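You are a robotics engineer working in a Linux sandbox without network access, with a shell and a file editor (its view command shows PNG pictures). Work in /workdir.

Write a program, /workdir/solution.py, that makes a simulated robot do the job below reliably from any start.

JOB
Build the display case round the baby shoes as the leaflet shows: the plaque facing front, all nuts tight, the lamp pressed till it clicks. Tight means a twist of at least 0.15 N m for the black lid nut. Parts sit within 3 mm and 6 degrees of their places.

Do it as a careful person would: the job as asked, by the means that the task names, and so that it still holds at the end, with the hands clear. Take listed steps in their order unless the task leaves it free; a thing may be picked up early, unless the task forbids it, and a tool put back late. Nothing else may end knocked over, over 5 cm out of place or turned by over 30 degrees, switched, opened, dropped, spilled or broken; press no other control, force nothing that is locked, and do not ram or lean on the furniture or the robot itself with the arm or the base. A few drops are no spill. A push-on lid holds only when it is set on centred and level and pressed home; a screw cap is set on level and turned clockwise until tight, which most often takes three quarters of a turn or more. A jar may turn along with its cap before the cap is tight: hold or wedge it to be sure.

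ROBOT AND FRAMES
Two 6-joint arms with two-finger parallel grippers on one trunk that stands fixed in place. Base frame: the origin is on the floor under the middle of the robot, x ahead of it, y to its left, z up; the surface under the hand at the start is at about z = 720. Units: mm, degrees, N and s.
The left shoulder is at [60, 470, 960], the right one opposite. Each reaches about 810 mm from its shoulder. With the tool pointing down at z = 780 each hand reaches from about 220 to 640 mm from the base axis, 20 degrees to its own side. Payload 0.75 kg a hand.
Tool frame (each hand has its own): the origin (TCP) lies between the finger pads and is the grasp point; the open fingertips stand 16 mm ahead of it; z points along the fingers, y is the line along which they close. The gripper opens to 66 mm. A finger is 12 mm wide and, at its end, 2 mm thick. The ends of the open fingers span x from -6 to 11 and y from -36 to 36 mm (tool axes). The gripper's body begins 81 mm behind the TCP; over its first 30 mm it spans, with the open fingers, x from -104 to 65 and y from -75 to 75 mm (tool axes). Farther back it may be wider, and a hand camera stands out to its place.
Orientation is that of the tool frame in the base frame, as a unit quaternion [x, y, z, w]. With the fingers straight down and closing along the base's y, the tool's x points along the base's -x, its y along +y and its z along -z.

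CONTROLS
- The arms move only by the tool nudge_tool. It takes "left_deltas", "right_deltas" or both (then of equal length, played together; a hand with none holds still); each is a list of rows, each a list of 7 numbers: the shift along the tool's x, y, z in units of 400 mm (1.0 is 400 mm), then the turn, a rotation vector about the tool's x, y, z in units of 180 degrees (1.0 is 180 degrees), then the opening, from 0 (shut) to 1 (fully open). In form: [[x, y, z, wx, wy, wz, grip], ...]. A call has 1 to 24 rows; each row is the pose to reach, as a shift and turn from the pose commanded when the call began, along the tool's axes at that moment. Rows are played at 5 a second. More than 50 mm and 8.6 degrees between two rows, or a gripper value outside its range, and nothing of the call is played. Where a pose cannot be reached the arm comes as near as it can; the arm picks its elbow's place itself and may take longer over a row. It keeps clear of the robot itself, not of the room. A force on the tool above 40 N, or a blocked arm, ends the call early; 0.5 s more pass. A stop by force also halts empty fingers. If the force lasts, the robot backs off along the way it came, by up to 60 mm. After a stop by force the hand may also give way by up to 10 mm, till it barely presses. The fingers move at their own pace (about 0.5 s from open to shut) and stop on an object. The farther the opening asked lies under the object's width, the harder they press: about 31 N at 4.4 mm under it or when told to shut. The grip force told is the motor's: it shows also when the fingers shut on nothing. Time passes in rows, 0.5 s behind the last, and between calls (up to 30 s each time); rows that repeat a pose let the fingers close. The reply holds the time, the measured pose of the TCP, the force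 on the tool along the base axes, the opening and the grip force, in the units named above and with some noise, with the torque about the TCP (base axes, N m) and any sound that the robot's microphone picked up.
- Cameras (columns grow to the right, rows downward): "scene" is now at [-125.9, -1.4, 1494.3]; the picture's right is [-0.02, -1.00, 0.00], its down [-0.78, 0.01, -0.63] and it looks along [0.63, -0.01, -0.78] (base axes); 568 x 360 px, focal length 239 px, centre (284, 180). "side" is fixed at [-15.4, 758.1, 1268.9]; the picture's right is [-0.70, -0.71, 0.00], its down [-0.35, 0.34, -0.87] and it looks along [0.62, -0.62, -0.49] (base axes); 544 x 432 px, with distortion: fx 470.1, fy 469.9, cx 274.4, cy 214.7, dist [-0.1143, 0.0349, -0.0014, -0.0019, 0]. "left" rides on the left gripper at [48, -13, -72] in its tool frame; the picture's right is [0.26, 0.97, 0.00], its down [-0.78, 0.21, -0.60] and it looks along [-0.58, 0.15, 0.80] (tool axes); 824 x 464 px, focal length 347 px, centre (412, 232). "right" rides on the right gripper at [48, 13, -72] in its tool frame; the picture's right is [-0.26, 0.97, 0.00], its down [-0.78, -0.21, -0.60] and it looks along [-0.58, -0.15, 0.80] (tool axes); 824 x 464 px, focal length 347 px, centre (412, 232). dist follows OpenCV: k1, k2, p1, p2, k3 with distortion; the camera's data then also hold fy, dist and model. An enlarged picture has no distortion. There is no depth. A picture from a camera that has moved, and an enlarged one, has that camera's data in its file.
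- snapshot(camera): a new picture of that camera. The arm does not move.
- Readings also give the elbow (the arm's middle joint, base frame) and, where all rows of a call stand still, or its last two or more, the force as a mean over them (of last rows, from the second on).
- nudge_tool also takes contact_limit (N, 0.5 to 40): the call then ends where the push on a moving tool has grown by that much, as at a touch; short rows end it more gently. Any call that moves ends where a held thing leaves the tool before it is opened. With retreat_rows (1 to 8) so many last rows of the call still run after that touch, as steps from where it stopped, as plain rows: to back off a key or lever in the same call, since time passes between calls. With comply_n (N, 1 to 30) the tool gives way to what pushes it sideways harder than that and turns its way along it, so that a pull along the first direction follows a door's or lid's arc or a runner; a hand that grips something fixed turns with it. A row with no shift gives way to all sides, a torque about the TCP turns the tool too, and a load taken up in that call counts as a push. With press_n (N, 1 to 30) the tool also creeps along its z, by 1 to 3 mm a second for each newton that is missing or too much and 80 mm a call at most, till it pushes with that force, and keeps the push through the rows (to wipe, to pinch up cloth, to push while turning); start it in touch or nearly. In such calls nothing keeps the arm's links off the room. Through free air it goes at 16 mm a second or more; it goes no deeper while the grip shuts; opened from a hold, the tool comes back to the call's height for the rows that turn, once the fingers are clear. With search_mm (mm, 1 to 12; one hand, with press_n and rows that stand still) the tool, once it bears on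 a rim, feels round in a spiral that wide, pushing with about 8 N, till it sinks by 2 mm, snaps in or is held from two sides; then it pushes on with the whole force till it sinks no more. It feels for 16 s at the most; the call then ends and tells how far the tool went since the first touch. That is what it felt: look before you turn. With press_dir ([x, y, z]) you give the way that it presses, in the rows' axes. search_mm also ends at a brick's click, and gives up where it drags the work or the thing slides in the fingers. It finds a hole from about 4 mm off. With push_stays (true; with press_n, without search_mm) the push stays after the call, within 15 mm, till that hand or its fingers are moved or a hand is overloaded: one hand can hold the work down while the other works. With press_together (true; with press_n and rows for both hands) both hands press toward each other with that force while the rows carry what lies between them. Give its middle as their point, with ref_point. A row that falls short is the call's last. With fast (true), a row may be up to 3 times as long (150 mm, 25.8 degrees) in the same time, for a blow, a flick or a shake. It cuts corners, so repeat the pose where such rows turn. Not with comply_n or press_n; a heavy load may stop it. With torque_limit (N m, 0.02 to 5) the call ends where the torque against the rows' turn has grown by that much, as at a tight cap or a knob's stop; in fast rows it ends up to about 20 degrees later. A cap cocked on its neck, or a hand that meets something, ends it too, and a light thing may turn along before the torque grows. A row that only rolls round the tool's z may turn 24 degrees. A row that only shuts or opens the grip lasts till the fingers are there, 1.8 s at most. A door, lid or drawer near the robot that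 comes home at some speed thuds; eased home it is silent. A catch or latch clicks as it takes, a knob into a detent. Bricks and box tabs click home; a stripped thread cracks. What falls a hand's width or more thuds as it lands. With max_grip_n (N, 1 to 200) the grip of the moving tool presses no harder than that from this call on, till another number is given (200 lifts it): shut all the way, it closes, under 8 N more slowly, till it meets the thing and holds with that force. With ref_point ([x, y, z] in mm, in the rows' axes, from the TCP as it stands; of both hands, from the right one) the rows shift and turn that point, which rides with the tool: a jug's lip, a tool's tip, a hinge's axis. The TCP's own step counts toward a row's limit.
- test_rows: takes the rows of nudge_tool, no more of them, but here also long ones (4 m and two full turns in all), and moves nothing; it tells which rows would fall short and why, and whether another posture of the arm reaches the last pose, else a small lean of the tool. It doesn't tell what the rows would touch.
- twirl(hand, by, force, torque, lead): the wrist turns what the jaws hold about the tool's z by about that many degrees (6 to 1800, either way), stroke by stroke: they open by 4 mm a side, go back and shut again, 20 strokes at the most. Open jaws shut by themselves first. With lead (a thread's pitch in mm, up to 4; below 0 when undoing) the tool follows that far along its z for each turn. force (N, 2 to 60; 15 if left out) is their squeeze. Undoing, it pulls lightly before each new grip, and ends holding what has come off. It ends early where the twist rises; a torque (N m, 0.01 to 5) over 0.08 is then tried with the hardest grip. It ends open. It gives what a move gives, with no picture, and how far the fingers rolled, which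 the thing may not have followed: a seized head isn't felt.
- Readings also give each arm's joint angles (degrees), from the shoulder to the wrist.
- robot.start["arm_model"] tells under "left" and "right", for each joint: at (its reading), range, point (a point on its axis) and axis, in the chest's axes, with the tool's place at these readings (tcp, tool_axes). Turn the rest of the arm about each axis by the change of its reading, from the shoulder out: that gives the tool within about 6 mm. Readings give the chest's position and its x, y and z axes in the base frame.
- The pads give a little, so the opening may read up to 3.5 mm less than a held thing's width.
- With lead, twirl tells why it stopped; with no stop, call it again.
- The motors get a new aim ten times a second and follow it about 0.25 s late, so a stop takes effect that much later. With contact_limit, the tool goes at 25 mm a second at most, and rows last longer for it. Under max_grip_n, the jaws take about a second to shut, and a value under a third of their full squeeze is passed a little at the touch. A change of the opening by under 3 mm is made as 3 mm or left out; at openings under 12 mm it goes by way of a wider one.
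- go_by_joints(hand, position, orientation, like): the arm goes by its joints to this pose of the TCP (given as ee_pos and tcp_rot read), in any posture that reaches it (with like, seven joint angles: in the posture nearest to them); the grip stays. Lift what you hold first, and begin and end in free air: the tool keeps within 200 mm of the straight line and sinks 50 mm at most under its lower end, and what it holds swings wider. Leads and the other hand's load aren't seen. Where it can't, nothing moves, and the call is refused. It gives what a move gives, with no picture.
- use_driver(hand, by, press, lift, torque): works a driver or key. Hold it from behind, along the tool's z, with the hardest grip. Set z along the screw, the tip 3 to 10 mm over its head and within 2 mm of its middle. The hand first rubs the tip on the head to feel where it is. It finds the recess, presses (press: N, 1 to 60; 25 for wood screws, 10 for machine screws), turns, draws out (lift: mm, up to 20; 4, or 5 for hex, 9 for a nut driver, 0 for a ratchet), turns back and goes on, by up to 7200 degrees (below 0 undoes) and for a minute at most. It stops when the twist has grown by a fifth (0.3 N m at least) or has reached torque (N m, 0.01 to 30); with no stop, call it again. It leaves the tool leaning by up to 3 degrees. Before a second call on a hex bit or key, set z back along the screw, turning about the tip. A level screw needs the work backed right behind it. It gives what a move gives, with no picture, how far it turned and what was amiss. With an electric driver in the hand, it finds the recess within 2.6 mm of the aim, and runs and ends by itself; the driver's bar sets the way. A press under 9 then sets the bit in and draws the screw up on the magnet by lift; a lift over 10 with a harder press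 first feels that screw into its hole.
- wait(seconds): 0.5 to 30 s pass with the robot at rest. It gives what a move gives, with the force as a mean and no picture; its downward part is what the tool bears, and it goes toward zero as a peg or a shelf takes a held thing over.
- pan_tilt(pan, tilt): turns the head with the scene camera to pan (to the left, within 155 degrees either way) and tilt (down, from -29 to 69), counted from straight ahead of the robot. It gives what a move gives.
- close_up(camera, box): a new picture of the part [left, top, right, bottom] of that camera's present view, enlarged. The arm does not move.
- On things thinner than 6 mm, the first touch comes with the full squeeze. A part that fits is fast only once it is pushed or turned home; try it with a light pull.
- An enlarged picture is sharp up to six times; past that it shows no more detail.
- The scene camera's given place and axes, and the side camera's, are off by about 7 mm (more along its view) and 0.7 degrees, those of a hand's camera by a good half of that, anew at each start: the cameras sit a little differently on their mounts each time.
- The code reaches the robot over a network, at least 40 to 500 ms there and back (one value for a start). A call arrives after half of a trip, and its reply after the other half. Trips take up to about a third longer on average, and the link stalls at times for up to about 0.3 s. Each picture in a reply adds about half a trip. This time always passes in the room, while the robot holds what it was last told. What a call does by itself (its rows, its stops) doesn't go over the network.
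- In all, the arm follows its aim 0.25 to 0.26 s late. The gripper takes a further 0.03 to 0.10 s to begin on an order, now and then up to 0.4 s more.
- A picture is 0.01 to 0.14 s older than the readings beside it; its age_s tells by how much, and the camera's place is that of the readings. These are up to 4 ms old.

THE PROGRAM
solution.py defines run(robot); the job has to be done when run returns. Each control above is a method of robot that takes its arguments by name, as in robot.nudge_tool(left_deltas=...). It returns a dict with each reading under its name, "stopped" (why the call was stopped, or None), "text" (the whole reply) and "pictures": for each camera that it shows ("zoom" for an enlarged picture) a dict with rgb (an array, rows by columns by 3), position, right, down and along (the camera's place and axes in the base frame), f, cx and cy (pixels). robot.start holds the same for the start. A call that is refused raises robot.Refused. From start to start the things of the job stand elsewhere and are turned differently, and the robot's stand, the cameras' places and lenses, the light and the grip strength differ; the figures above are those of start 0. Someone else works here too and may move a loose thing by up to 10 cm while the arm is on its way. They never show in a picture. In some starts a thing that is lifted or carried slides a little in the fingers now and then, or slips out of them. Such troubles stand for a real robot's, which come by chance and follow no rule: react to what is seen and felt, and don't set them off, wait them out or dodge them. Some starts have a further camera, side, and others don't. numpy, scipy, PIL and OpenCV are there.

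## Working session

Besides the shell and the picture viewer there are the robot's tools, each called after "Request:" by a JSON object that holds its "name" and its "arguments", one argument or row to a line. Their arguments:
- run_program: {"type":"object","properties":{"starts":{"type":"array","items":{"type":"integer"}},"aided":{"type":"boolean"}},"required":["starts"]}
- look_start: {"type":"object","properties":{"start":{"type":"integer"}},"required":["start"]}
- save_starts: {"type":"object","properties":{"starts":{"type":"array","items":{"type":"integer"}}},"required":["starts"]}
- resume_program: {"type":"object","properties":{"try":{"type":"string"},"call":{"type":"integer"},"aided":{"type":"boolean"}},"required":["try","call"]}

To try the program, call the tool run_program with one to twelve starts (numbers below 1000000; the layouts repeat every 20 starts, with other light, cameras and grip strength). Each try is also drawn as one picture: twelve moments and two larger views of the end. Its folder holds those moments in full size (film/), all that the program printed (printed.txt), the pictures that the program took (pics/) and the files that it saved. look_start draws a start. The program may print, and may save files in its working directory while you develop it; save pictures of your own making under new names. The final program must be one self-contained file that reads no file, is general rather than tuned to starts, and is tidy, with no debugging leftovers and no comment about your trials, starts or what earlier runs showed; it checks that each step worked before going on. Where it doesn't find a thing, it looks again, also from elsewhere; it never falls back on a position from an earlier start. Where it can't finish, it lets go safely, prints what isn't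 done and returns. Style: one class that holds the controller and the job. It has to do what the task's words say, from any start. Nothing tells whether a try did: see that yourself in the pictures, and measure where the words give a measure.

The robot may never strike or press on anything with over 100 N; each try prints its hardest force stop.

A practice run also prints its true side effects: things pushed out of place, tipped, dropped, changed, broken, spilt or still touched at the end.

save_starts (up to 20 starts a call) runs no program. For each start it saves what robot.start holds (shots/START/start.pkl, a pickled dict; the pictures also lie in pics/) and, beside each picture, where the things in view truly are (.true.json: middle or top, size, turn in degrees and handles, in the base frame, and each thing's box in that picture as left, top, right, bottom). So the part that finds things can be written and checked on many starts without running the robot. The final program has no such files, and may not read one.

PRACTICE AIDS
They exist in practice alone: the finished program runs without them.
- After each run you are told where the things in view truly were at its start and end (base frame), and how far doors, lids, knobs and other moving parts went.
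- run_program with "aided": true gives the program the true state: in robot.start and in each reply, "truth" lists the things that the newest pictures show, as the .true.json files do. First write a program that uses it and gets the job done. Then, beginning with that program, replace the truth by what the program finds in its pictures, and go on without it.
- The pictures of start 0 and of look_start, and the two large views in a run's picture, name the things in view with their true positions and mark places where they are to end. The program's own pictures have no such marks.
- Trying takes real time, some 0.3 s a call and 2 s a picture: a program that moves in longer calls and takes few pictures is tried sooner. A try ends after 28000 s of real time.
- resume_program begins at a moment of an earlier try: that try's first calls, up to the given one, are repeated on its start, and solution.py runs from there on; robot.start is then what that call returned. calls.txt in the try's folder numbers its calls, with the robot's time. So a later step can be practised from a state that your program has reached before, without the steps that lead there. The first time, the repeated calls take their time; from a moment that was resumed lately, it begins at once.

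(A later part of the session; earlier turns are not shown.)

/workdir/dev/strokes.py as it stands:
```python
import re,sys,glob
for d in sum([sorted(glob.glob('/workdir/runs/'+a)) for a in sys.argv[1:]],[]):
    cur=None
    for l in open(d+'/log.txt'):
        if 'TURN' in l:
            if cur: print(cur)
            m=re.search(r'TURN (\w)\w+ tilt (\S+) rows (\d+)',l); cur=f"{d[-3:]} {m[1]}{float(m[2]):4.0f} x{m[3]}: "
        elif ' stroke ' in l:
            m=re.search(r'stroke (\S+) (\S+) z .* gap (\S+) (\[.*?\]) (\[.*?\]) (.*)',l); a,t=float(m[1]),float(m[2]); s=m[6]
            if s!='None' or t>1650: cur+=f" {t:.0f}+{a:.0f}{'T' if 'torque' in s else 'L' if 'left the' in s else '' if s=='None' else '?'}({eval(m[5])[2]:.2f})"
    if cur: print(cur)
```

```bash
cd /workdir && cat dev/log.py; python3 dev/strokes.py '021_start*' | cut -c1-200 | head -70
```

```text
import pickle,time,os,traceback
np.set_printoptions(precision=1,suppress=True,linewidth=220)
class Spy:
    def __init__(s,robot,job): s.r,s.job,s.n,s.t=robot,job,0,0; s.start=robot.start; s.Refused=robot.Refused
    def __getattr__(s,name):
        def call(**kw):
            r=getattr(s.r,name)(**kw); s.n+=1; s.t=r.get('time_s',s.t)
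            extra={k:v for k,v in kw.items() if k not in('left_deltas','right_deltas','position','orientation','press_dir','camera','box')}
            if name not in('snapshot','close_up'):
                txt=' | '.join(l for l in r['text'].splitlines() if l.strip() and 'joints allow' not in l and not l.startswith(('time_s','left_','right_','chest','head pan')))
                if r['stopped'] or 'heard' in r['text'] or 'out of reach' in r['text']: s.job.note('   CALL',name,extra,'stopped',r['stopped'],txt[:500])
            return r
        return call
_fit=fit_edges
def fit_edges(view,model,*a,**k):
    Dev.used=model; return _fit(view,model,*a,**k)
class Dev(DisplayCase):
    def __init__(s,robot):
        s.f=open('log.txt','w'); os.makedirs('ov',exist_ok=True); s.robot=Spy(robot,s); s.cur=None; s.kept=[]; s.moves=[]
        if 'scene' not in robot.start.get('pictures',{}): robot.start['pictures']=pickle.load(open('/workdir/shots/0/start.pkl','rb'))['pictures']
        super().__init__(s.robot)
    def note(s,*a):
        print(f'[{s.robot.n} t{s.robot.t:.0f}]',*[np.round(x,2) if isinstance(x,(float,np.floating)) else x for x in a],file=s.f,flush=True)
    def snapshot(s,camera,box=None):
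        v=super().snapshot(camera,box); v.n=s.robot.n; return v
    def sight(s,view,thing,model=None):
        f=super().sight(view,thing,model); f.view,f.thing,f.model=view,thing,s.used; s.last=f; return f
    def believe(s,fit): s.last=fit; super().believe(fit)
    def observe(s,view,thing,loose=None,errors=None,model=None):
        start=inverse(where(view.camera))@where(thing)
        ok=super().observe(view,thing,loose,errors,model); f=s.last
        if f.shown>0: s.note('     see',view.camera.name,thing.kind.name,'ok' if ok else 'NO',f'm{f.match:.2f} n{f.shown:.0f}',f.step,'sd',np.sqrt(np.diag(f.doubt)))
        if hasattr(view,'n') and f.shown>0:
            to=inverse(where(view.camera))
            solids=apply(to,np.vstack([s.obstacles(thing,True)]+[s.arm_solids(a,a.camera is not view.camera) for a in s.arms if thing.parent is not a.tool]))
            if s.cur is None or s.cur[0] is not view: s.cur=(view,np.ascontiguousarray(view.image[...,::-1]))
            im=s.cur[1]
            for u in visible_samples(view,f.model,f.pose,solids,5).pixels.round().astype(int): im[u[1]:u[1]+2,u[0]:u[0]+2]=((0,255,0) if thing is s.base else (255,255,0)) if ok else (0,0,255)
            cv2.putText(im,str(view.n),(4,20),0,.7,(255,0,255),2); cv2.imwrite(f'ov/{view.n:04d}.jpg',im,[1,85])
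            s.kept.append(dict(n=view.n,f=view.f,centre=view.centre,name=thing.kind.name,start=start,prior=f.prior,pose=f.pose,ok=ok,match=f.match,solids=solids.astype(np.float32),held=any(a.held is thing for a in s.arms),cam=view.camera.name,gap=[a.gap for a in s.arms],tool=[to@where(a.tool) for a in s.arms]))
        return ok
    def plan(s,things,spot):
        p=super().plan(things,spot)
        if p: s.note('PLAN',spot.kind.name,spot.seats[0][:3,3],p.arm.name,'tilt',-np.degrees(np.arcsin(p.grasp[2,0])),'hold',apply(p.grasp,PAD),'cost',p.cost,'pass' if p.passing else '', 'relay' if p.spot is not spot else '')
        return p
    def follow(s,arm,poses,learn=True,**o):
        q0,tr=arm.joints.copy(),arm.trim.copy(); r=super().follow(arm,poses,learn,**o)
        s.moves.append(dict(n=s.robot.n,arm=arm.name,q0=q0,want=s.joints_for(arm,poses[-1]),prev=s.joints_for(arm,poses[-2]) if len(poses)>1 else q0,got=arm.joints.copy(),aim=backward(arm.shoulder,arm.command),trim=tr,learn=learn,miss=where(arm.tool)[:3,3]-poses[-1][:3,3],k=len(poses),held=arm.held and arm.held.kind.name,F=r[arm.name+'_force'],M=r[arm.name+'_torque'],step=arm.in_step))
        return r
    def save(s):
        class P(pickle.Pickler):
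            def persistent_id(_,o): return next((k for k,v in globals().items() if v is o),None) if isinstance(o,Record) and hasattr(o,'period') else None
        for a in s.arms: a.reply={k:v for k,v in a.reply.items() if k!='pictures'}
        P(open(f'ck{s.robot.n}.pkl','wb')).dump(({k:v for k,v in vars(s).items() if k not in('f','robot','cur','kept','last','moves','steps','survey','calibrate')},[[(p.thing,p.done,p.rest) for p in st] for st in s.steps],s.robot.n))
    def load(s,path):
        class U(pickle.Unpickler):
            def persistent_load(_,k): return globals()[k]
        d,th,s.robot.n=U(open(path,'rb')).load(); vars(s).update(d)
        for t in s.things+s.lost: vars(t).setdefault('known',True); vars(t).setdefault('askew',False)
        for st,t in zip(s.steps,th):
            for p,x in zip(st,t): p.thing,p.done,p.rest=x
    def finish(s):
        pickle.dump(s.moves,open('moves.pkl','wb'))
        pickle.dump(s.kept,open('kept.pkl','wb')); s.note('END cpu',time.process_time())
    def persist(s,work,*a,**k):
        if work!=s.complete: return super().persist(work,*a,**k)
        spot=a[0]
        if spot.done: return
        s.save()
        try: super().persist(work,*a,tries=5)
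        except RuntimeError as e: s.note('FAIL',e); raise
    drops=()
    def pick(s,plan):
        super().pick(plan)
        if s.robot.n>2100: raise KeyboardInterrupt
        s.picked=getattr(s,'picked',[])+[plan.thing.kind.name]
        for name,nth,tilt,axis,rise,aside in s.drops:
            if name==plan.thing.kind.name and s.picked.count(name)==nth:
                arm=plan.arm; at=where(arm.tool); p=shift(*aside,rise)@frame(at[:3,3])@frame(turn=at[:3,:3])@spin(axis,tilt)
                s.move(arm,s.within_reach(arm,p)); s.note('DROP',name,where(plan.thing)[:3,3],where(plan.thing)[:3,2])
                arm.held=None; s.set_opening(arm,66); s.lose(plan.thing); raise RuntimeError('dropped on purpose')
def attempt(job,resume=None):
    if resume: job.load(resume); job.survey=lambda:None; job.calibrate=lambda a:None; sv=vars(job).copy()
    try: job.build()
    except (Exception,KeyboardInterrupt): job.note('CRASH',traceback.format_exc()); print(traceback.format_exc())
    finally: job.finish()
261 r  -0 x20:  1348+119T(-0.25)
261 r -15 x20:  1350+120T(-0.34)
261 r  -0 x20:  1349+111T(-0.29)
261 r  -0 x20:  1496+72T(-0.32)
262 l -30 x17:  1405+62T(-0.12)
262 l  -0 x20:  1349+112T(-0.28)
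262 r  -0 x20:  1350+120T(-0.31)
262 l  -0 x20:  1350+133T(-0.38)
263 r -10 x20:  1350+113T(-0.22)
263 l -10 x20:  1351+117T(-0.35)
263 r  -0 x20:  1348+131T(-0.34)
263 l  -0 x20:  1497+22T(-0.20)
267 r  -0 x20:  1502+44T(-0.14)
267 l  -0 x20:  1351+106T(-0.27)
267 r  -0 x20:  1497+56T(-0.33)
267 l  -0 x20:  1499+16T(-0.32)
269 r  -0 x20:  1349+109T(-0.25)
269 l  -0 x20: 
269 r  -0 x20:  1348+120T(-0.26)
269 l  -0 x20:  1350+120T(-0.27)
272 r -35 x15: 
272 l  -0 x20:  1350+118T(-0.29)
272 r  -0 x20:  1350+103T(-0.27)
272 l  -0 x20:  1349+127T(-0.27)
274 r  -0 x20:  1350+109T(-0.25)
274 l -25 x17:  1402+55T(-0.13)
274 r  -0 x20:  1350+102T(-0.21)
274 l  -0 x20:  1348+119T(-0.29)
277 r  -0 x20:  1349+112T(-0.28)
277 l  -0 x20:  1349+149T(-0.18)
277 r  -0 x20:  1350+109T(-0.26)
277 l  -0 x20:  1348+134T(-0.30)
278 r -25 x17:  1410+63T(-0.11)
278 l  -0 x20:  1348+110T(-0.29)
278 r  -0 x20:  1351+102T(-0.31)
278 l  -0 x20:  1347+135T(-0.32)
279 r -25 x17:  1405+51T(-0.17)
279 l  -0 x20:  1347+111T(-0.30)
279 r  -0 x20:  1348+105T(-0.24)
279 l  -0 x20:  1350+115T(-0.31)
```

```bash
cd /workdir && for s in 262 269 272 274 278; do echo == $s; grep -E "TURN|stroke" runs/021_start$s/log.txt | awk '/TURN/{print; next} {if ($5>1300) print}' | cut -c1-190; done
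```

```text
== 262
[683 t810] TURN left tilt -30.0 rows 17
[747 t953]   stroke 62.34 1404.96 z [ 0.1 -0.2 -0.1 -0.   0.   0. ] gap 20.4 [-0.6, 0.1, 0.1] [-0.07, 0.02, -0.12] stopped in row 9 (left hand): the torque grew by the amount asked; the comm
[760 t968]   stroke 21.17 1467.3 z [ 0.2 -0.3  0.1  0.  -0.1  0. ] gap 20.0 [7.0, -9.5, -1.4] [0.19, -0.01, 0.46] None
[766 t975]   stroke 21.82 1497.3 z [ 0.  -0.2 -0.  -0.  -0.   0. ] gap 20.0 [5.1, -9.0, -0.7] [0.12, -0.05, 0.33] None
[795 t1008] TURN left tilt -0.0 rows 20
[850 t1147]   stroke 112.16 1348.69 z [ 0.   0.1  0.5  0.  -0.  -0. ] gap 20.8 [0.0, 1.3, 0.5] [-0.1, 0.02, -0.28] stopped in row 16 (left hand): the torque grew by the amount asked; the com
[863 t1162]   stroke 22.13 1460.85 z [ 0.   0.1  0.2  0.  -0.   0. ] gap 20.4 [-7.0, 3.4, 1.0] [-0.07, -0.14, 0.16] None
[869 t1169]   stroke 22.3 1490.85 z [-0.   0.1  0.2 -0.   0.   0. ] gap 20.8 [-4.7, 3.7, 1.4] [-0.04, -0.09, 0.21] None
[898 t1202] TURN right tilt -0.0 rows 20
[955 t1354]   stroke 120.43 1349.91 z [-0.1 -0.2 -0.1  0.  -0.  -0. ] gap 20.0 [0.3, 2.8, 1.0] [-0.06, -0.06, -0.31] stopped in row 17 (right hand): the torque grew by the amount asked; the 
[968 t1370]   stroke 21.55 1470.34 z [ 0.  -0.2 -0.3  0.  -0.   0. ] gap 20.0 [-2.0, -3.3, 1.7] [-0.13, 0.07, 0.41] None
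[973 t1375]   stroke 20.9 1500.34 z [-0.  -0.2 -0.4 -0.  -0.   0. ] gap 20.0 [-3.6, -8.6, 1.4] [0.07, -0.05, 0.45] None
[1003 t1410] TURN left tilt -0.0 rows 20
[1056 t1548]   stroke 132.68 1350.43 z [-0.1  0.1  0.3  0.   0.  -0. ] gap 20.0 [1.5, -0.3, -0.3] [0.0, 0.02, -0.38] stopped in row 21 (left hand): the torque grew by the amount asked; the c
[1069 t1564]   stroke 21.97 1483.12 z [-0.1  0.2  0.   0.  -0.   0. ] gap 20.4 [-2.5, 3.2, -2.0] [-0.06, -0.05, 0.23] None
[1074 t1570]   stroke 21.88 1513.12 z [ 0.   0.1  0.2  0.  -0.  -0. ] gap 20.4 [-3.9, 3.1, 0.2] [0.02, -0.02, 0.23] None
== 269
[655 t862] TURN right tilt -0.0 rows 20
[712 t1021]   stroke 108.6 1348.74 z [ 0.1 -0.   0.1  0.  -0.  -0. ] gap 20.2 [-0.4, 0.7, -0.4] [0.07, -0.06, -0.25] stopped in row 16 (right hand): the torque grew by the amount asked; the 
[725 t1038]   stroke 21.59 1457.34 z [ 0.  -0.2 -0.5  0.  -0.  -0. ] gap 21.0 [-5.7, -5.9, -1.1] [0.05, -0.02, 0.25] None
[731 t1045]   stroke 22.16 1487.34 z [-0.  -0.   0.1  0.   0.  -0. ] gap 21.0 [-2.3, -1.2, 0.0] [-0.12, 0.06, 0.32] None
[764 t1088] TURN left tilt -0.0 rows 20
[818 t1236]   stroke 149.68 1347.57 z [ 0.   0.2  0.6  0.  -0.  -0. ] gap 21.0 [5.8, -6.4, 0.0] [-0.04, -0.08, 0.2] None
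[823 t1246]   stroke 21.61 1497.26 z [-0.   0.1  0.2  0.  -0.  -0. ] gap 20.7 [-2.6, 1.4, -0.5] [0.15, 0.09, 0.33] None
[828 t1252]   stroke 21.58 1527.26 z [-0.   0.2  0.2  0.  -0.   0. ] gap 20.2 [-2.6, 1.4, 0.5] [0.12, 0.0, 0.41] None
[858 t1292] TURN right tilt -0.0 rows 20
[912 t1447]   stroke 119.58 1347.92 z [ 0.  -0.1  0.1  0.   0.  -0. ] gap 20.2 [-2.2, -0.7, -0.1] [0.09, -0.06, -0.26] stopped in row 17 (right hand): the torque grew by the amount asked; th
[925 t1464]   stroke 21.43 1467.49 z [ 0.1 -0.1 -0.3  0.  -0.  -0. ] gap 20.2 [-3.3, -6.0, 0.3] [0.08, -0.04, 0.4] None
[930 t1470]   stroke 20.93 1497.49 z [-0.  -0.1 -0.2  0.  -0.   0. ] gap 20.4 [-2.5, -5.4, 1.9] [0.06, 0.02, 0.33] None
[963 t1510] TURN left tilt -0.0 rows 20
[1016 t1662]   stroke 119.72 1349.7 z [-0.2  0.2  0.   0.  -0.   0. ] gap 20.2 [0.0, 1.7, -0.4] [-0.05, 0.03, -0.27] stopped in row 17 (left hand): the torque grew by the amount asked; the c
[1029 t1679]   stroke 21.6 1469.42 z [-0.3  0.2 -0.2  0.  -0.   0. ] gap 20.4 [-3.9, 5.7, 0.5] [-0.05, -0.06, 0.41] None
[1034 t1686]   stroke 21.61 1499.42 z [-0.3  0.2 -0.4 -0.  -0.  -0. ] gap 20.4 [-3.4, 4.9, 0.7] [0.05, 0.16, 0.37] None
== 272
[741 t841] TURN right tilt -35.0 rows 15
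[810 t979]   stroke 113.16 1362.18 z [ 0.1 -0.1 -0.4 -0.  -0.  -0. ] gap 20.6 [-6.8, -11.6, 2.4] [0.16, 0.03, 0.24] None
[815 t987]   stroke 22.39 1475.34 z [ 0.1 -0.1 -0.6 -0.  -0.  -0. ] gap 20.8 [9.5, 7.9, -1.4] [-0.01, 0.03, 0.35] None
[820 t992]   stroke 22.76 1505.34 z [ 0.1 -0.1 -0.5  0.  -0.   0. ] gap 20.6 [12.2, 9.2, -2.9] [0.08, 0.04, 0.35] None
[850 t1022] TURN left tilt -0.0 rows 20
[913 t1154]   stroke 117.97 1349.52 z [ 0.   0.   0.4  0.  -0.  -0. ] gap 20.2 [4.0, -1.0, 1.8] [0.06, 0.17, -0.29] stopped in row 17 (left hand): the torque grew by the amount asked; the co
[926 t1168]   stroke 21.14 1467.49 z [ 0.   0.1  0.2  0.  -0.   0. ] gap 20.2 [-6.6, 3.9, -1.4] [-0.1, -0.1, 0.45] None
[932 t1173]   stroke 21.52 1497.49 z [ 0.   0.   0.2 -0.  -0.   0. ] gap 20.2 [-7.4, 2.3, -0.5] [-0.01, 0.06, 0.48] None
[961 t1202] TURN right tilt -0.0 rows 20
[1016 t1342]   stroke 103.26 1350.45 z [-0.1 -0.1  0.1  0.  -0.  -0. ] gap 20.2 [-0.7, -1.4, -0.5] [0.02, -0.02, -0.27] stopped in row 15 (right hand): the torque grew by the amount asked; t
[1029 t1356]   stroke 21.48 1453.71 z [-0.1 -0.2 -0.3  0.   0.   0. ] gap 20.8 [-5.4, -8.9, -1.5] [0.05, -0.1, 0.4] None
[1035 t1362]   stroke 21.14 1483.71 z [-0.1 -0.2 -0.2  0.   0.   0. ] gap 20.8 [-6.8, -10.1, -0.3] [0.02, -0.03, 0.41] None
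[1071 t1397] TURN left tilt -0.0 rows 20
[1124 t1530]   stroke 127.37 1349.24 z [-0.2  0.1  0.5  0.  -0.  -0. ] gap 20.2 [0.9, -0.9, 0.3] [0.1, 0.09, -0.27] stopped in row 18 (left hand): the torque grew by the amount asked; the co
[1137 t1544]   stroke 21.3 1476.61 z [-0.1  0.1  0.1 -0.   0.  -0. ] gap 20.2 [-4.8, 5.2, 0.4] [0.02, -0.01, 0.42] None
[1142 t1548]   stroke 21.28 1506.61 z [-0.2  0.1  0.1 -0.  -0.   0. ] gap 20.2 [-3.7, 3.7, 1.3] [-0.01, -0.05, 0.44] None
== 274
[610 t666] TURN right tilt -0.0 rows 20
[664 t802]   stroke 109.17 1349.72 z [ 0.1  0.2  0.6  0.  -0.   0. ] gap 20.2 [-1.4, 0.5, -0.3] [-0.11, -0.11, -0.25] stopped in row 17 (right hand): the torque grew by the amount asked; the
[677 t817]   stroke 21.16 1458.88 z [ 0.1  0.2  0.2  0.1 -0.  -0. ] gap 20.4 [-4.7, -4.0, -2.1] [0.04, 0.03, 0.43] None
[682 t823]   stroke 21.26 1488.88 z [ 0.1  0.1  0.3  0.  -0.   0. ] gap 20.4 [-4.9, -4.4, 0.0] [0.05, -0.01, 0.42] None
[729 t878] TURN left tilt -25.0 rows 17
[796 t1019]   stroke 54.53 1401.76 z [-0.1  0.2  0.4  0.   0.   0. ] gap 20.4 [-1.1, 2.4, -0.3] [-0.12, -0.11, -0.13] stopped in row 8 (left hand): the torque grew by the amount asked; the c
[810 t1034]   stroke 21.39 1456.29 z [-0.   0.2  0.5  0.  -0.   0. ] gap 20.2 [6.5, -10.5, 0.0] [0.09, 0.04, 0.44] None
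[816 t1040]   stroke 21.42 1486.29 z [-0.   0.1  0.4  0.   0.   0. ] gap 20.4 [6.0, -11.0, 0.1] [0.12, 0.02, 0.43] None
[855 t1111] TURN right tilt -0.0 rows 20
[910 t1258]   stroke 102.04 1349.64 z [-0.2 -0.1  0.2  0.  -0.  -0. ] gap 20.2 [0.8, 1.3, -0.2] [0.19, -0.03, -0.21] stopped in row 16 (right hand): the torque grew by the amount asked; the 
[924 t1274]   stroke 22.08 1451.67 z [-0.1 -0.1 -0.2  0.1  0.  -0. ] gap 20.9 [-4.4, -3.4, 4.4] [0.02, 0.03, 0.25] None
[929 t1280]   stroke 20.95 1481.67 z [-0.1 -0.   0.   0.   0.  -0. ] gap 20.9 [-3.6, -2.3, 1.5] [-0.02, -0.04, 0.39] None
[962 t1316] TURN left tilt -0.0 rows 20
[1016 t1455]   stroke 118.61 1348.26 z [-0.3  0.2  0.2  0.  -0.   0. ] gap 20.2 [0.5, -0.8, 0.1] [0.11, 0.02, -0.29] stopped in row 17 (left hand): the torque grew by the amount asked; the c
[1029 t1470]   stroke 21.26 1466.87 z [-0.3  0.3 -0.2  0.  -0.   0. ] gap 20.4 [-1.2, 2.4, 0.8] [0.09, 0.0, 0.45] None
[1036 t1478]   stroke 21.86 1496.87 z [-0.2  0.2  0.   0.  -0.   0. ] gap 20.2 [-4.6, 7.8, -0.2] [-0.08, -0.02, 0.44] None
== 278
[673 t816] TURN right tilt -25.0 rows 17
[738 t964]   stroke 62.88 1410.44 z [ 0.1 -0.1 -0.2 -0.   0.  -0. ] gap 20.4 [-2.2, -1.3, -0.1] [0.04, -0.05, -0.11] stopped in row 9 (right hand): the torque grew by the amount asked; the c
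[751 t979]   stroke 21.9 1473.33 z [ 0.1  0.   0.2  0.  -0.  -0. ] gap 20.0 [9.7, 6.2, 1.0] [0.06, 0.02, 0.37] None
[756 t985]   stroke 21.78 1503.33 z [ 0.2 -0.  -0.2 -0.  -0.  -0. ] gap 20.0 [9.4, 7.0, 0.8] [-0.02, 0.12, 0.32] None
[786 t1020] TURN left tilt -0.0 rows 20
[845 t1161]   stroke 110.37 1347.66 z [-0.1  0.2  0.6  0.   0.  -0. ] gap 20.0 [1.5, -1.3, 0.6] [-0.04, 0.05, -0.29] stopped in row 17 (left hand): the torque grew by the amount asked; the c
[858 t1177]   stroke 21.44 1458.03 z [ 0.1  0.3  0.3  0.  -0.   0. ] gap 20.4 [-8.1, 5.8, 1.1] [-0.09, -0.09, 0.48] None
[865 t1184]   stroke 21.45 1488.03 z [ 0.   0.2  0.3 -0.  -0.  -0. ] gap 20.4 [-8.7, 6.2, -0.5] [-0.1, -0.06, 0.48] None
[895 t1220] TURN right tilt -0.0 rows 20
[950 t1359]   stroke 102.11 1350.75 z [-0.2 -0.1  0.3 -0.  -0.  -0. ] gap 20.0 [2.1, 3.2, 1.3] [-0.11, 0.03, -0.31] stopped in row 16 (right hand): the torque grew by the amount asked; the c
[963 t1375]   stroke 21.6 1452.87 z [-0.2 -0.   0.2  0.   0.   0. ] gap 20.7 [-4.0, -5.8, -0.3] [0.0, 0.08, 0.31] None
[968 t1381]   stroke 21.65 1482.87 z [-0.2 -0.1  0.  -0.  -0.   0. ] gap 20.7 [-3.1, -3.9, 0.3] [-0.05, 0.05, 0.4] None
[998 t1416] TURN left tilt -0.0 rows 20
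[1053 t1564]   stroke 134.75 1347.06 z [-0.3  0.3  0.4  0.  -0.   0. ] gap 20.0 [-0.4, 0.7, -0.4] [-0.03, 0.04, -0.32] stopped in row 20 (left hand): the torque grew by the amount asked; the
[1066 t1581]   stroke 21.97 1481.82 z [-0.1  0.3  0.2  0.   0.   0. ] gap 20.7 [-2.7, 2.6, 2.0] [0.09, 0.06, 0.16] None
[1071 t1587]   stroke 22.18 1511.82 z [-0.2  0.2  0.1  0.  -0.  -0. ] gap 20.7 [-2.0, 2.5, 0.4] [0.07, 0.04, 0.22] None
```

```bash
cd /workdir && for s in 261 262 263 267 269 272 274 277 278 279; do echo == $s; grep -E "press|heard" runs/021_start$s/log.txt | cut -c1-220 | tail -8; done
```

```text
== 261
[1267 t1897]   press 8 [-1.6  0.4  0.3 -0.1 -0.   0.1] [0.3, 0.0, 13.6] clicks 0
[1268 t1898]    CALL nudge_tool {} stopped None heard: snap
[1268 t1898]   press 14 [-1.3  0.5  1.2  0.1 -0.1  0.1] [0.9, 1.4, 19.3] clicks 1
[1269 t1900]   press 20 [-1.3  0.5  1.3 -0.  -0.2  0.1] [1.4, 1.8, 26.9] clicks 1
== 262
[1108 t1609]   press 8 [ 0.9  0.7  0.6 -0.2 -0.   0.2] [0.7, -0.6, 10.9] clicks 0
[1109 t1611]   press 14 [ 0.8  0.6  1.  -0.2 -0.   0.2] [-0.3, 1.4, 18.1] clicks 0
[1110 t1612]    CALL nudge_tool {} stopped None heard: snap
[1110 t1612]   press 20 [ 1.1  0.6  2.1 -0.1  0.2  0.2] [-1.5, 2.4, 22.1] clicks 1
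== 263
[1074 t1750]   press 8 [ 0.2  0.2  0.6 -0.1  0.1 -0.2] [2.8, -3.4, 14.4] clicks 0
[1075 t1751]    CALL nudge_tool {} stopped None heard: snap
[1075 t1751]   press 14 [-0.1  0.3  1.6 -0.1  0.1 -0.2] [1.2, -2.1, 18.7] clicks 1
[1076 t1753]   press 20 [-0.2  0.2  1.7 -0.1 -0.1 -0.1] [-5.5, 6.4, 21.3] clicks 1
== 267
[1103 t1838]   press 8 [ 0.4 -0.2  0.1 -0.   0.  -0.1] [-2.8, 3.2, 13.2] clicks 0
[1104 t1840]    CALL nudge_tool {} stopped None heard: snap
[1104 t1840]   press 14 [ 0.6 -0.1  1.2 -0.1  0.1 -0.1] [-1.9, 3.3, 18.8] clicks 1
[1105 t1841]   press 20 [ 0.7 -0.   1.2 -0.1  0.1 -0.1] [-0.9, 2.4, 26.1] clicks 1
== 269
[1076 t1756]   press 8 [ 0.2 -1.3  1.1 -0.1  0.3  0. ] [0.0, -0.6, 14.0] clicks 0
[1077 t1757]    CALL nudge_tool {} stopped None heard: snap
[1077 t1757]   press 14 [ 0.9 -1.   2.3 -0.2  0.5  0. ] [-4.4, -5.3, 17.8] clicks 1
[1078 t1759]   press 20 [ 0.8 -1.1  2.3 -0.1  0.3  0. ] [2.7, 2.3, 27.7] clicks 1
== 272
[1197 t1601]   press 8 [0.  0.3 0.6 0.  0.  0.2] [0.0, 0.2, 13.0] clicks 0
[1198 t1602]    CALL nudge_tool {} stopped None heard: snap
[1198 t1602]   press 14 [ 0.5  0.6  1.7 -0.1 -0.   0.2] [3.3, -1.6, 18.8] clicks 1
[1199 t1603]   press 20 [ 0.5  0.6  1.8 -0.1 -0.   0.2] [0.7, 0.8, 22.3] clicks 1
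== 274
[1074 t1524]   press 8 [-1.2 -1.9  1.2 -0.1 -0.   0.1] [-2.8, -2.8, 13.1] clicks 0
[1075 t1525]    CALL nudge_tool {} stopped None heard: snap
[1075 t1525]   press 14 [-1.5 -1.7  2.  -0.   0.1 -0. ] [-2.2, -1.3, 17.6] clicks 1
[1076 t1527]   press 20 [-1.5 -1.7  2.1  0.   0.3 -0. ] [-3.7, -4.7, 23.5] clicks 1
== 277
[1104 t1500]   press 8 [-0.6  1.7  0.4 -0.  -0.2 -0.1] [-0.4, 0.8, 12.6] clicks 0
[1105 t1501]    CALL nudge_tool {} stopped None heard: snap
[1105 t1501]   press 14 [-0.8  1.5  1.3 -0.1 -0.1 -0.1] [1.4, -2.1, 20.4] clicks 1
[1106 t1502]   press 20 [-0.8  1.4  1.5 -0.1 -0.1 -0.1] [-1.3, 3.0, 23.5] clicks 1
== 278
[1106 t1631]   press 8 [ 0.7 -0.4  0.6  0.2  0.1  0.1] [2.4, -2.9, 15.6] clicks 0
[1107 t1633]    CALL nudge_tool {} stopped None heard: snap
[1107 t1633]   press 14 [ 0.8 -0.1  1.6  0.1  0.1  0.1] [2.0, -4.0, 18.8] clicks 1
[1108 t1634]   press 20 [ 0.8 -0.1  1.7  0.1  0.1  0.1] [0.6, -1.4, 22.1] clicks 1
== 279
[1167 t1564]   press 8 [ 0.5  1.6  0.8 -0.3  0.2  0.3] [1.7, -2.9, 15.1] clicks 0
[1168 t1565]    CALL nudge_tool {} stopped None heard: snap
[1168 t1565]   press 14 [ 0.2  0.9  1.9 -0.2 -0.1  0.3] [-3.9, 6.3, 17.5] clicks 1
[1169 t1567]   press 20 [ 0.2  0.8  2.  -0.4  0.1  0.3] [-4.1, 4.5, 21.6] clicks 1
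```

```bash
cd /workdir && grep -nE "SETBACK" runs/021_start261/log.txt runs/021_start277/log.txt; awk '/PLAN lid/{f=1} f{print} /PLAN nut/{exit}' runs/021_start261/log.txt | grep -v "see " | cut -c1-230 | head -90
```

```text
runs/021_start261/log.txt:1061:[759 t890] SETBACK the lid does not go in
runs/021_start277/log.txt:62:[69 t118] SETBACK something is in the way of the lamp
[564 t671] PLAN lid [ 0.   0.  76.5] left tilt -20.0 hold [ 0.   0.  14.4] cost 1.16  
[572 t686]   closed off [-0.   0.2  1.6  0.1  0.  -0.1] gap 47.0 force 33.0 [0. 0. 0.]
[584 t704]   hop 0 aim [0. 0.] landed [ 0.2 -1.   3.6 -0.  -1.   4.7  0.2 -1.1  3.9 -0.  -1.1  4.9] F [-0.8, 0.9, 1.6] grip [-0.1 -0.   3.2  0.   1.7 -0.6]
[587 t707]   hop 1 aim [-0.2 -0. ] landed [-1.  -0.3  4.  -0.2 -0.3  4.5 -1.   0.2  3.9 -0.2  0.2  4.5] F [-2.1, 5.2, 2.1] grip [-0.1 -0.   3.2  0.   1.7 -0.6]
[590 t710]   hop 2 aim [0.3 0.1] landed [ 0.3 -0.7  3.6 -0.1 -0.7  4.7  0.3 -1.   3.8 -0.1 -1.   4.9] F [-2.8, 2.2, 3.5] grip [-0.1 -0.   3.2  0.   1.7 -0.6]
[595 t714]   hop 3 aim [0.1 0.3] landed [-0.6 -1.2  3.9  1.8 -1.2  4.3 -0.6  0.4  3.6  1.8  0.4  4. ] F [-3.6, 8.8, 0.1] grip [-0.1 -0.   3.4  0.1  1.4 -0.9]
[598 t719]   hop 4 aim [0.  0.3] landed [ 1.4 -1.4  2.7  1.9 -1.4  4.   1.4 -1.1  3.6  1.9 -1.1  4.9] F [-0.2, 0.2, 3.2] grip [-0.1 -0.   3.4  0.1  1.4 -0.9]
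[601 t722]   hop 5 aim [0.  0.3] landed [ 0.3 -0.4  3.5  1.5 -0.4  4.   0.3  0.4  3.4  1.5  0.4  3.9] F [-4.2, 8.0, -0.4] grip [-0.1 -0.   3.4  0.1  1.4 -0.9]
[604 t726]   hop 6 aim [0.4 0.6] landed [ 0.2 -0.2  3.5  0.2 -0.2  4.   0.2 -0.2  3.5  0.2 -0.2  3.9] F [-0.5, 1.1, 1.7] grip [-0.1 -0.   3.4  0.1  1.4 -0.9]
[609 t730]   hop 7 aim [0.4 0.6] landed [-1.1 -0.   5.8  0.4  0.   3.  -1.1  1.   3.6  0.3  1.   0.8] F [-0.9, 3.6, 0.3] grip [-0.4  0.   3.7  0.1  0.3 -1.2]
[612 t734]   hop 8 aim [0.4 0.6] landed [ 1.5  0.1  2.6 -0.1  0.1  3.4  1.5 -0.9  3.4 -0.1 -0.9  4.2] F [-3.5, 7.6, 0.2] grip [-0.4  0.   3.7  0.1  0.3 -1.2]
[615 t738]   hop 9 aim [0.4 0.6] landed [ 0.9 -0.4  2.5 -0.2 -0.4  3.6  0.9 -1.2  2.8 -0.2 -1.2  3.9] F [-0.1, 1.6, 2.8] grip [-0.4  0.   3.7  0.1  0.3 -1.2]
[618 t741]   hop 10 aim [0.3 0.6] landed [ 0.1  0.2  2.9 -0.1  0.2  3.7  0.1 -0.   3.  -0.1 -0.   3.7] F [-2.5, 6.6, 1.1] grip [-0.4  0.   3.7  0.1  0.3 -1.2]
[623 t745]   hop 11 aim [0.6 0.8] landed [-0.6  0.2  5.4  0.   0.3  3.4 -0.6  0.7  3.3 -0.   0.7  1.4] F [-2.8, 5.1, 1.6] grip [-0.6  0.1  3.4  0.  -0.9 -1.5]
[629 t751]   hop 0 aim [0. 0.] landed [ 1.2 -1.4  2.7  1.1 -1.4  5.   1.2 -1.5  4.2  1.1 -1.5  6.4] F [2.2, -6.7, 5.8] grip [-0.6  0.1  3.3 -0.1 -1.  -1.5]
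[632 t755]   hop 1 aim [0. 0.] landed [ 0.6 -0.7  3.5 -0.1 -0.6  5.   0.6 -1.1  4.3 -0.1 -1.1  5.7] F [0.0, -0.5, 2.9] grip [-0.6  0.1  3.3 -0.1 -1.  -1.5]
[635 t758]   hop 2 aim [-0.2 -0. ] landed [ 0.5 -0.8  3.8  1.7 -0.8  4.7  0.5  0.   4.5  1.7  0.   5.4] F [-4.2, 7.6, 0.3] grip [-0.6  0.1  3.3 -0.1 -1.  -1.5]
[640 t762]   hop 3 aim [-0.2 -0. ] landed [-1.1 -1.6  7.3  0.7 -1.6  4.4 -1.1 -0.4  5.1  0.7 -0.3  2.2] F [-1.2, 1.1, 1.8] grip [-0.7  0.1  3.3  0.1 -2.7 -1.9]
[643 t766]   hop 4 aim [0.  0.3] landed [ 1.8 -0.1  3.6  1.2 -0.1  4.1  1.8 -0.5  4.8  1.2 -0.5  5.3] F [0.4, -1.3, 4.3] grip [-0.7  0.1  3.3  0.1 -2.7 -1.9]
[646 t770]   hop 5 aim [0.  0.3] landed [1.2 0.2 3.2 1.5 0.2 4.3 1.2 0.4 4.2 1.5 0.4 5.2] F [1.4, -3.6, 5.2] grip [-0.7  0.1  3.3  0.1 -2.7 -1.9]
[649 t773]   hop 6 aim [0.  0.3] landed [0.2 0.2 4.1 0.  0.2 4.5 0.2 0.1 4.  0.  0.1 4.4] F [0.7, -0.3, 1.4] grip [-0.7  0.1  3.3  0.1 -2.7 -1.9]
[654 t777]   hop 7 aim [-0.5  0.1] landed [-0.7  0.2  6.9  0.6  0.2  3.8 -0.7  1.1  5.   0.6  1.2  1.9] F [-2.1, 3.1, 2.1] grip [-0.9  0.1  3.   0.2 -3.9 -2.1]
[657 t781]   hop 8 aim [-0.1  0.2] landed [ 0.8 -0.4  4.  -0.1 -0.4  4.1  0.8 -1.   4.5 -0.1 -1.   4.6] F [0.0, 0.0, 6.8] grip [-0.9  0.1  3.   0.2 -3.9 -2.1]
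[660 t784]   hop 9 aim [0.  0.3] landed [ 1.3 -0.3  3.3  1.7 -0.3  3.9  1.3 -0.   4.1  1.7 -0.   4.8] F [-2.7, 4.3, 3.9] grip [-0.9  0.1  3.   0.2 -3.9 -2.1]
[663 t788]   hop 10 aim [0.  0.3] landed [ 0.3 -0.   4.5  0.1 -0.   4.5  0.3 -0.2  4.4  0.1 -0.2  4.4] F [-2.3, 4.8, 3.5] grip [-0.9  0.1  3.   0.2 -3.9 -2.1]
[668 t792]   hop 11 aim [-0.1  0.2] landed [-0.1 -1.1  6.8  1.1 -1.1  3.7 -0.1 -0.3  5.   1.1 -0.3  1.8] F [-3.0, 7.7, 1.4] grip [-0.9  0.1  2.9  0.3 -5.4 -2.5]
[674 t799]   hop 0 aim [0. 0.] landed [ 1.7 -0.1  3.4  2.3 -0.1  4.8  1.6  0.4  4.7  2.3  0.4  6. ] F [-0.4, 1.0, 8.3] grip [-1.   0.1  2.8  0.2 -5.4 -2.5]
[677 t802]   hop 1 aim [0. 0.] landed [ 1.7 -1.   3.6  1.3 -1.   5.2  1.7 -1.3  4.6  1.3 -1.3  6.2] F [1.2, -3.3, 8.9] grip [-1.   0.1  2.8  0.2 -5.4 -2.5]
[680 t806]   hop 2 aim [0. 0.] landed [ 0.2 -0.7  4.3  0.3 -0.7  5.2  0.2 -0.7  4.5  0.3 -0.7  5.3] F [-2.2, 3.8, 5.6] grip [-1.   0.1  2.8  0.2 -5.4 -2.5]
[685 t809]   hop 3 aim [-0.2 -0. ] landed [-0.7 -0.3  7.5  0.9 -0.3  4.4 -0.7  0.8  5.   0.9  0.8  2. ] F [-1.4, 2.5, 4.6] grip [-1.   0.1  2.7  0.4 -6.7 -2.7]
[688 t814]   hop 4 aim [0.  0.3] landed [ 1.1 -0.5  4.2  1.  -0.5  4.8  1.1 -0.6  4.7  1.  -0.6  5.3] F [0.3, 1.0, 5.0] grip [-1.   0.1  2.7  0.4 -6.7 -2.7]
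[691 t817]   hop 5 aim [0.  0.3] landed [ 0.  -1.7  4.  -0.7 -1.7  5.   0.  -2.2  4.5 -0.7 -2.2  5.4] F [0.2, -0.2, 5.0] grip [-1.   0.1  2.7  0.4 -6.7 -2.7]
[694 t821]   hop 6 aim [0.  0.3] landed [ 0.  -0.4  3.5 -0.7 -0.4  5.   0.  -0.9  4.1 -0.7 -0.9  5.6] F [0.5, -0.6, 5.1] grip [-1.   0.1  2.7  0.4 -6.7 -2.7]
[699 t824]   hop 7 aim [0.  0.3] landed [-0.1 -1.1 10.9  2.1 -1.   5.  -0.2  0.5  5.7  2.   0.6 -0.1] F [-4.6, 10.1, 4.3] grip [-0.7  0.1  2.5  0.3 -9.6 -3.2]
[702 t829]   hop 8 aim [0.1 0.5] landed [ 0.4 -0.4  4.7  0.3 -0.4  5.9  0.4 -0.5  4.8  0.3 -0.5  6. ] F [-3.2, 8.7, 5.8] grip [-0.7  0.1  2.5  0.3 -9.6 -3.2]
[705 t833]   hop 9 aim [0.1 0.5] landed [ 0.7 -1.7  4.3  1.3 -1.7  6.3  0.7 -1.3  4.6  1.3 -1.3  6.7] F [-1.3, 2.5, 5.6] grip [-0.7  0.1  2.5  0.3 -9.6 -3.2]
[708 t836]   hop 10 aim [0.1 0.5] landed [ 1.  -1.1  3.8  1.6 -1.1  6.   1.  -0.7  4.5  1.6 -0.7  6.7] F [-1.5, 1.1, 5.0] grip [-0.7  0.1  2.5  0.3 -9.6 -3.2]
[713 t840]   hop 11 aim [0.1 0.5] landed [-0.2 -1.1 10.7  2.1 -1.   5.8 -0.3  0.6  5.2  2.   0.6  0.2] F [-2.8, 6.8, 4.9] grip [ -0.7   0.1   2.5  -0.1 -12.6  -3.7]
[719 t846]   hop 0 aim [0. 0.] landed [ 1.4 -1.5  4.   0.6 -1.4  5.8  1.4 -2.   4.7  0.6 -2.   6.6] F [-2.4, 6.8, 6.0] grip [ -0.6   0.1   2.3  -0.1 -12.6  -3.7]
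[722 t850]   hop 1 aim [0. 0.] landed [ 0.5 -1.4  3.8  0.7 -1.4  5.6  0.5 -1.2  4.   0.7 -1.2  5.9] F [0.5, -0.9, 4.0] grip [ -0.6   0.1   2.3  -0.1 -12.6  -3.7]
[725 t854]   hop 2 aim [0. 0.] landed [-0.2 -0.7  4.1  0.2 -0.7  5.5 -0.2 -0.5  4.1  0.2 -0.5  5.5] F [-3.3, 9.3, 4.7] grip [ -0.6   0.1   2.3  -0.1 -12.6  -3.7]
[730 t857]   hop 3 aim [0.  0.3] landed [-0.4 -0.7 10.4  1.1 -0.6  5.3 -0.5  0.4  5.4  1.   0.4  0.3] F [-1.3, 2.5, 5.3] grip [ -0.6   0.1   2.3  -0.2 -15.5  -4. ]
[733 t862]   hop 4 aim [0.  0.3] landed [ 0.4 -2.2  4.1 -0.  -2.2  6.3  0.4 -2.4  4.1 -0.  -2.4  6.4] F [-1.2, 3.5, 4.3] grip [ -0.6   0.1   2.3  -0.2 -15.5  -4. ]
[736 t865]   hop 5 aim [0.  0.3] landed [-0.4 -1.7  4.1  0.7 -1.7  6.1 -0.5 -0.9  3.9  0.7 -0.9  6. ] F [-1.2, 6.2, 4.4] grip [ -0.6   0.1   2.3  -0.2 -15.5  -4. ]
[739 t869]   hop 6 aim [0.1 0.5] landed [ 0.7 -2.   3.6  0.8 -2.   6.4  0.7 -1.9  3.7  0.8 -1.9  6.5] F [-1.4, 2.7, 4.0] grip [ -0.6   0.1   2.3  -0.2 -15.5  -4. ]
[744 t872]   hop 7 aim [0.1 0.5] landed [-0.4 -1.9  9.7  1.  -1.9  6.1 -0.5 -0.9  3.9  0.9 -0.8  0.4] F [-0.1, -0.4, 3.8] grip [ -0.6   0.1   2.2  -0.6 -18.2  -4.4]
[747 t877]   hop 8 aim [0.1 0.5] landed [ 0.7 -0.6  5.   0.5 -0.6  7.   0.7 -0.7  5.8  0.5 -0.7  7.7] F [-2.0, 5.2, 6.1] grip [ -0.6   0.1   2.2  -0.6 -18.2  -4.4]
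[750 t880]   hop 9 aim [0.3 0.6] landed [-0.3 -1.1  4.8  0.2 -1.   6.9 -0.3 -0.7  4.   0.2 -0.7  6.2] F [-1.6, 5.0, 5.6] grip [ -0.6   0.1   2.2  -0.6 -18.2  -4.4]
[753 t884]   hop 10 aim [0.3 0.6] landed [-0.5 -0.8  4.6  0.1 -0.8  7.1 -0.5 -0.5  4.5  0.1 -0.5  7. ] F [-1.7, 4.7, 5.7] grip [ -0.6   0.1   2.2  -0.6 -18.2  -4.4]
[758 t887]   hop 11 aim [0.3 0.6] landed [-0.4 -1.   9.9  0.5 -1.   6.4 -0.5 -0.3  4.3  0.4 -0.3  0.8] F [-2.0, 4.8, 5.2] grip [ -0.7   0.1   2.2  -0.6 -20.8  -4.8]
[759 t890] SETBACK the lid does not go in
[760 t891]   lower -13.33 [  0.   -0.2 -13.9   0.1  -0.1  -0. ] F [0.2, -0.4, 3.6]
[761 t893]   lower -26.67 [  1.5  -4.9 -16.6  -1.6  -0.4   0. ] F [-2.0, 2.7, 8.0]
[764 t894]   lower -31.67 [  1.7  -4.7 -17.2  -1.3   0.2   0.3] F [-1.6, 2.2, 11.6]
[770 t900] PLAN lid [ 0.   0.  76.5] right tilt 0.0 hold [ 0.   0.  12.5] cost 0.01  
[779 t919]   closed off [-0.   0.3 -1.7 -0.  -0.1 -0. ] gap 47.0 force 33.4 [0. 0. 0.]
[790 t930]   hop 0 aim [0. 0.] landed [-1.3  0.3  0.7 -1.2  0.3  1.3 -1.3  0.4 -0.1 -1.2  0.4  0.5] F [-0.4, 0.6, 0.1] grip [-0.2 -0.  -0.8  0.2 -0.5 -0. ]
[791 t932]   lower 4.54 [ 0.   0.1  4.8 -0.   0.  -0.1] F [0.5, 1.1, 0.8]
[792 t933]   lower -2.5 [-0.3  0.3  0.  -0.  -0.  -0.1] F [0.6, 1.1, 3.4]
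[792 t933] seated [-0.3  0.3  0.  -0.  -0.  -0.1]
[798 t938] released [-0.6 -0.2  0.1 -0.4  0.3 -0. ]
[798 t938] PLAN nut [  70.  -105.    81.5] right tilt 20.0 hold [0.  0.  9.4] cost 3.77  
```

```bash
cd /workdir && awk '/ESCAPE/{f=1} f{print} /PLAN shoe/{exit}' runs/021_start277/log.txt | cut -c1-200 | head -90
```

```text
[46 t79] ESCAPE right 3.09 [  82.3 -384.1  -21.8]
[50 t99]      see right base ok m0.78 n38 [-0.2 -0.9 -1.2 -0.   0.1 -0.1] sd [0.5 0.5 1.2 0.2 0.1 0.3]
[50 t99]      see right lamp ok m0.86 n95 [ 1.5 -0.4  2.1  0.4  0.8 -0. ] sd [0.2 0.1 0.2 0.3 0.2 0.9]
[52 t101]      see right base ok m0.70 n65 [-0.1 -0.3  0.  -0.   0.  -0.1] sd [0.3 0.3 0.7 0.2 0.1 0.2]
[52 t101]      see right lamp ok m0.70 n90 [1.6 0.6 2.  0.  0.6 0.3] sd [0.2 0.1 0.1 0.2 0.2 0.9]
[56 t105]   closed off [ 0.4 -2.1 -3.   0.6 -0.1 -0.3] gap 36.3 force 33.0 [0. 0. 0.]
[58 t107]      see right base ok m0.64 n15 [-0.2 -0.1 -0.  -0.1 -0.2 -0.1] sd [0.4 0.6 0.8 0.2 0.1 0.2]
[58 t107]      see right lamp ok m0.52 n81 [-0.3  0.   0.   1.8  0.7  0. ] sd [0.1 0.1 0.1 0.2 0.2 0.9]
[61 t113]      see scene base ok m0.85 n213 [ 1.  -0.  -1.6  0.   0.1 -0. ] sd [0.3 0.1 0.5 0.1 0.1 0.1]
[61 t113]      see scene lamp ok m0.96 n44 [-3.9 -1.6  2.5 -0.2 -0.9  0. ] sd [2.2 3.3 4.2 0.7 0.8 1. ]
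[62 t113]      see right base ok m0.75 n12 [-0.6  0.7  2.3  0.2  0.   0. ] sd [0.6 1.3 1.  0.3 0.3 0.2]
[62 t113]      see right lamp ok m0.55 n79 [-1.3  0.3 -0.2  0.1  1.4 -0. ] sd [0.3 0.1 0.1 0.2 0.2 1. ]
[64 t115]      see scene base ok m0.85 n217 [ 0.9  0.  -1.3 -0.   0.1 -0. ] sd [0.3 0.1 0.5 0.1 0.1 0.1]
[64 t115]      see scene lamp ok m0.96 n45 [-0.8 -1.1  1.8 -0.  -0.6  0. ] sd [2.1 3.3 4.3 0.6 0.6 1. ]
[65 t115]      see right base ok m0.77 n14 [-0.8  0.1 -0.2 -0.   0.1  0.1] sd [0.5 1.3 0.9 0.3 0.3 0.2]
[65 t115]      see right lamp ok m0.60 n82 [ 1.7 -0.4  0.6 -0.1 -0.3 -0. ] sd [0.1 0.1 0.1 0.2 0.1 0.9]
[66 t117]   lower -2.5 [-0.4  0.1  3.6  0.6 -0.2  0.4] F [-10.8, -3.3, 18.7]
[68 t118]      see scene base ok m0.85 n219 [ 1.2 -0.1 -1.4  0.   0.1  0. ] sd [0.3 0.1 0.5 0.1 0.1 0.1]
[68 t118]      see scene lamp ok m0.89 n46 [ 1.1  1.  -1.  -0.2 -0.7  0. ] sd [2.3 3.2 4.3 0.6 0.7 1. ]
[69 t118]      see right base ok m0.79 n14 [ 0.6 -0.2 -0.5  0.  -0.  -0. ] sd [0.5 1.3 0.8 0.3 0.2 0.2]
[69 t118]      see right lamp ok m0.61 n80 [ 1.  -0.4  0.8 -0.6  0.2  0.2] sd [0.1 0.1 0.1 0.2 0.1 0.9]
[69 t118]   lower -7.5 [ 0.3  1.   4.1  0.6 -0.4  0.5] F [-14.1, -4.5, 28.4]
[69 t118] SETBACK something is in the way of the lamp
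[71 t120]      see scene base ok m0.85 n210 [ 0.4  0.2 -1.   0.   0.   0. ] sd [0.3 0.1 0.5 0.1 0.1 0.1]
[71 t120]      see scene lamp ok m0.96 n50 [-0.3 -0.9 -0.2 -0.3 -0.5  0. ] sd [3.4 1.7 3.9 0.5 0.7 1. ]
[72 t120]      see right base ok m0.73 n104 [-0.5  2.8  1.1 -0.1  0.3 -0.3] sd [0.2 0.6 0.2 0.1 0.1 0.1]
[72 t120]      see right lamp ok m0.55 n78 [-1.1  0.2  0.1 -0.3  1.4 -0.1] sd [0.3 0.1 0.1 0.2 0.2 1. ]
[74 t122]      see scene base ok m0.85 n216 [ 0.6 -0.1 -1.  -0.   0.   0. ] sd [0.3 0.1 0.5 0.1 0.1 0.1]
[74 t122]      see scene lamp ok m0.96 n50 [-1.  -0.7  1.4 -0.3 -0.5  0. ] sd [3.3 1.6 4.  0.5 0.5 1. ]
[75 t122]      see right base ok m0.71 n94 [-0.2  1.   0.  -0.   0.1 -0. ] sd [0.2 0.6 0.2 0.1 0.1 0.1]
[75 t122]      see right lamp ok m0.59 n81 [ 2.2 -0.5  0.9 -0.3 -0.3 -0.1] sd [0.1 0.1 0.1 0.2 0.1 0.9]
[76 t123]   lower -2.5 [-0.6  0.   2.4  0.4 -0.1  0.2] F [-8.3, -1.5, 13.6]
[76 t123] seated [-0.6  0.   2.4  0.4 -0.1  0.2]
[81 t128]      see scene base ok m0.86 n217 [ 0.4 -0.  -0.7 -0.   0.   0. ] sd [0.3 0.1 0.5 0.1 0.1 0.1]
[81 t128]      see scene lamp ok m0.92 n59 [ 0.9  0.5 -1.1 -0.1 -0.3  0.1] sd [3.2 1.5 3.8 0.7 0.7 1. ]
[82 t128]      see right base ok m0.73 n100 [ 0.1  1.3  0.6  0.1  0.  -0.1] sd [0.2 0.6 0.2 0.1 0.1 0.1]
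[82 t128]      see right lamp ok m0.71 n90 [ 1.  -0.2  0.1  0.1  0.9 -0.1] sd [0.2 0.1 0.1 0.2 0.2 0.9]
[82 t128] PLAN shoe [32. 26. -3.] right tilt 5.0 hold [ 0.   0.  14.5] cost 0.93  
```

```bash
cd /workdir; for s in 261 262 263 267 269 272 274 277 278 279; do echo -n "$s: "; grep -c "see scene base ok" runs/021_start$s/log.txt | tr '\n' ' '; grep -c "see scene base NO" runs/021_start$s/log.txt; done; grep -h "see scene base" runs/021_start*/log.txt | awk '{print $7}' | sort | uniq -c | head -12; grep -E "plaque" runs/021_start262/log.txt | cut -c1-150; ls runs | tail -45 | tr '\n' ' '; ls runs/021_start262 | head -30 | tr '\n' ' '; du -sh runs; df -h . | tail -1
```

```text
261: 123 0
262: 108 0
263: 106 0
267: 108 0
269: 103 0
272: 111 0
274: 105 0
277: 112 0
278: 109 0
279: 118 0
      1 m0.51
      1 m0.54
      4 m0.55
      3 m0.56
      2 m0.57
      5 m0.58
      4 m0.59
      3 m0.60
      6 m0.61
     16 m0.62
     19 m0.63
     28 m0.64
[11 t5] found plaque [   0.1 -364.7  -22.1] [-0.  0.  1.] scene 0.69 75.0
[85 t130] PLAN plaque [-36. -71.  -8.] right tilt 5.0 hold [-10.    0.   21.5] cost 2.04  
[88 t138]      see right plaque ok m0.66 n71 [ 0.   0.6  0.7 -0.4  0.4  0.2] sd [0.3 0.1 0.8 0.2 0.4 0.2]
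[90 t140]      see right plaque ok m0.65 n71 [-0.  -0.6 -0.4 -0.4  0.2 -0.1] sd [0.2 0.1 0.5 0.2 0.3 0.2]
[95 t147]      see right plaque ok m0.57 n43 [ 0.8 -0.4 -0.7 -0.9 -1.5 -0.9] sd [0.3 0.2 1.1 0.3 0.5 0.3]
[97 t150]      see scene plaque NO m0.69 n8 [-0.3  0.1  1.2  0.   0.8 -0. ] sd [3.8 4.3 6.4 0.7 3.1 0.7]
[98 t150]      see right plaque ok m0.74 n42 [-0.9  0.8 -1.8  0.2  0.5  0.3] sd [0.2 0.2 0.9 0.2 0.3 0.3]
[101 t153]      see right plaque ok m0.80 n42 [-0.4  0.4 -1.3 -0.  -0.   0.2] sd [0.2 0.1 0.9 0.2 0.3 0.3]
[110 t163]      see scene plaque NO m0.75 n5 [ 0.6 -0.7  1.   0.   0.   0.2] sd [0.4 3.4 5.2 1.1 1.  1.6]
[111 t163]      see right plaque ok m0.92 n50 [-0.8  0.4  0.8  0.3  0.3  0.5] sd [0.6 0.4 0.7 0.5 0.7 0.2]
011_start125 011_start133 011_start137 011_start138 012_start0 013_start0 014_start145 014_start150 014_start154 014_start158 015_start165 015_start170 015_start174 015_start178 016_start0 017_start201 017_start203 017_start205 017_start207 017_start212 017_start213 017_start218 017_start220 018_start218 019_start220 020_start221 020_start225 020_start227 020_start229 020_start237 020_start238 020_start240 020_start243 021_start261 021_start262 021_start263 021_start264 021_start266 021_start267 021_start269 021_start272 021_start274 021_start277 021_start278 021_start279 calls.txt ck1078.pkl ck111.pkl ck140.pkl ck179.pkl ck218.pkl ck290.pkl ck30.pkl ck333.pkl ck414.pkl ck498.pkl ck56.pkl ck564.pkl ck631.pkl ck657.pkl ck770.pkl ck85.pkl ck873.pkl ck977.pkl film film.png kept.pkl log.txt moves.pkl ov pics printed.txt solution.py 9.4G	runs
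/dev/vda        252G   12G   70G  15% /
```

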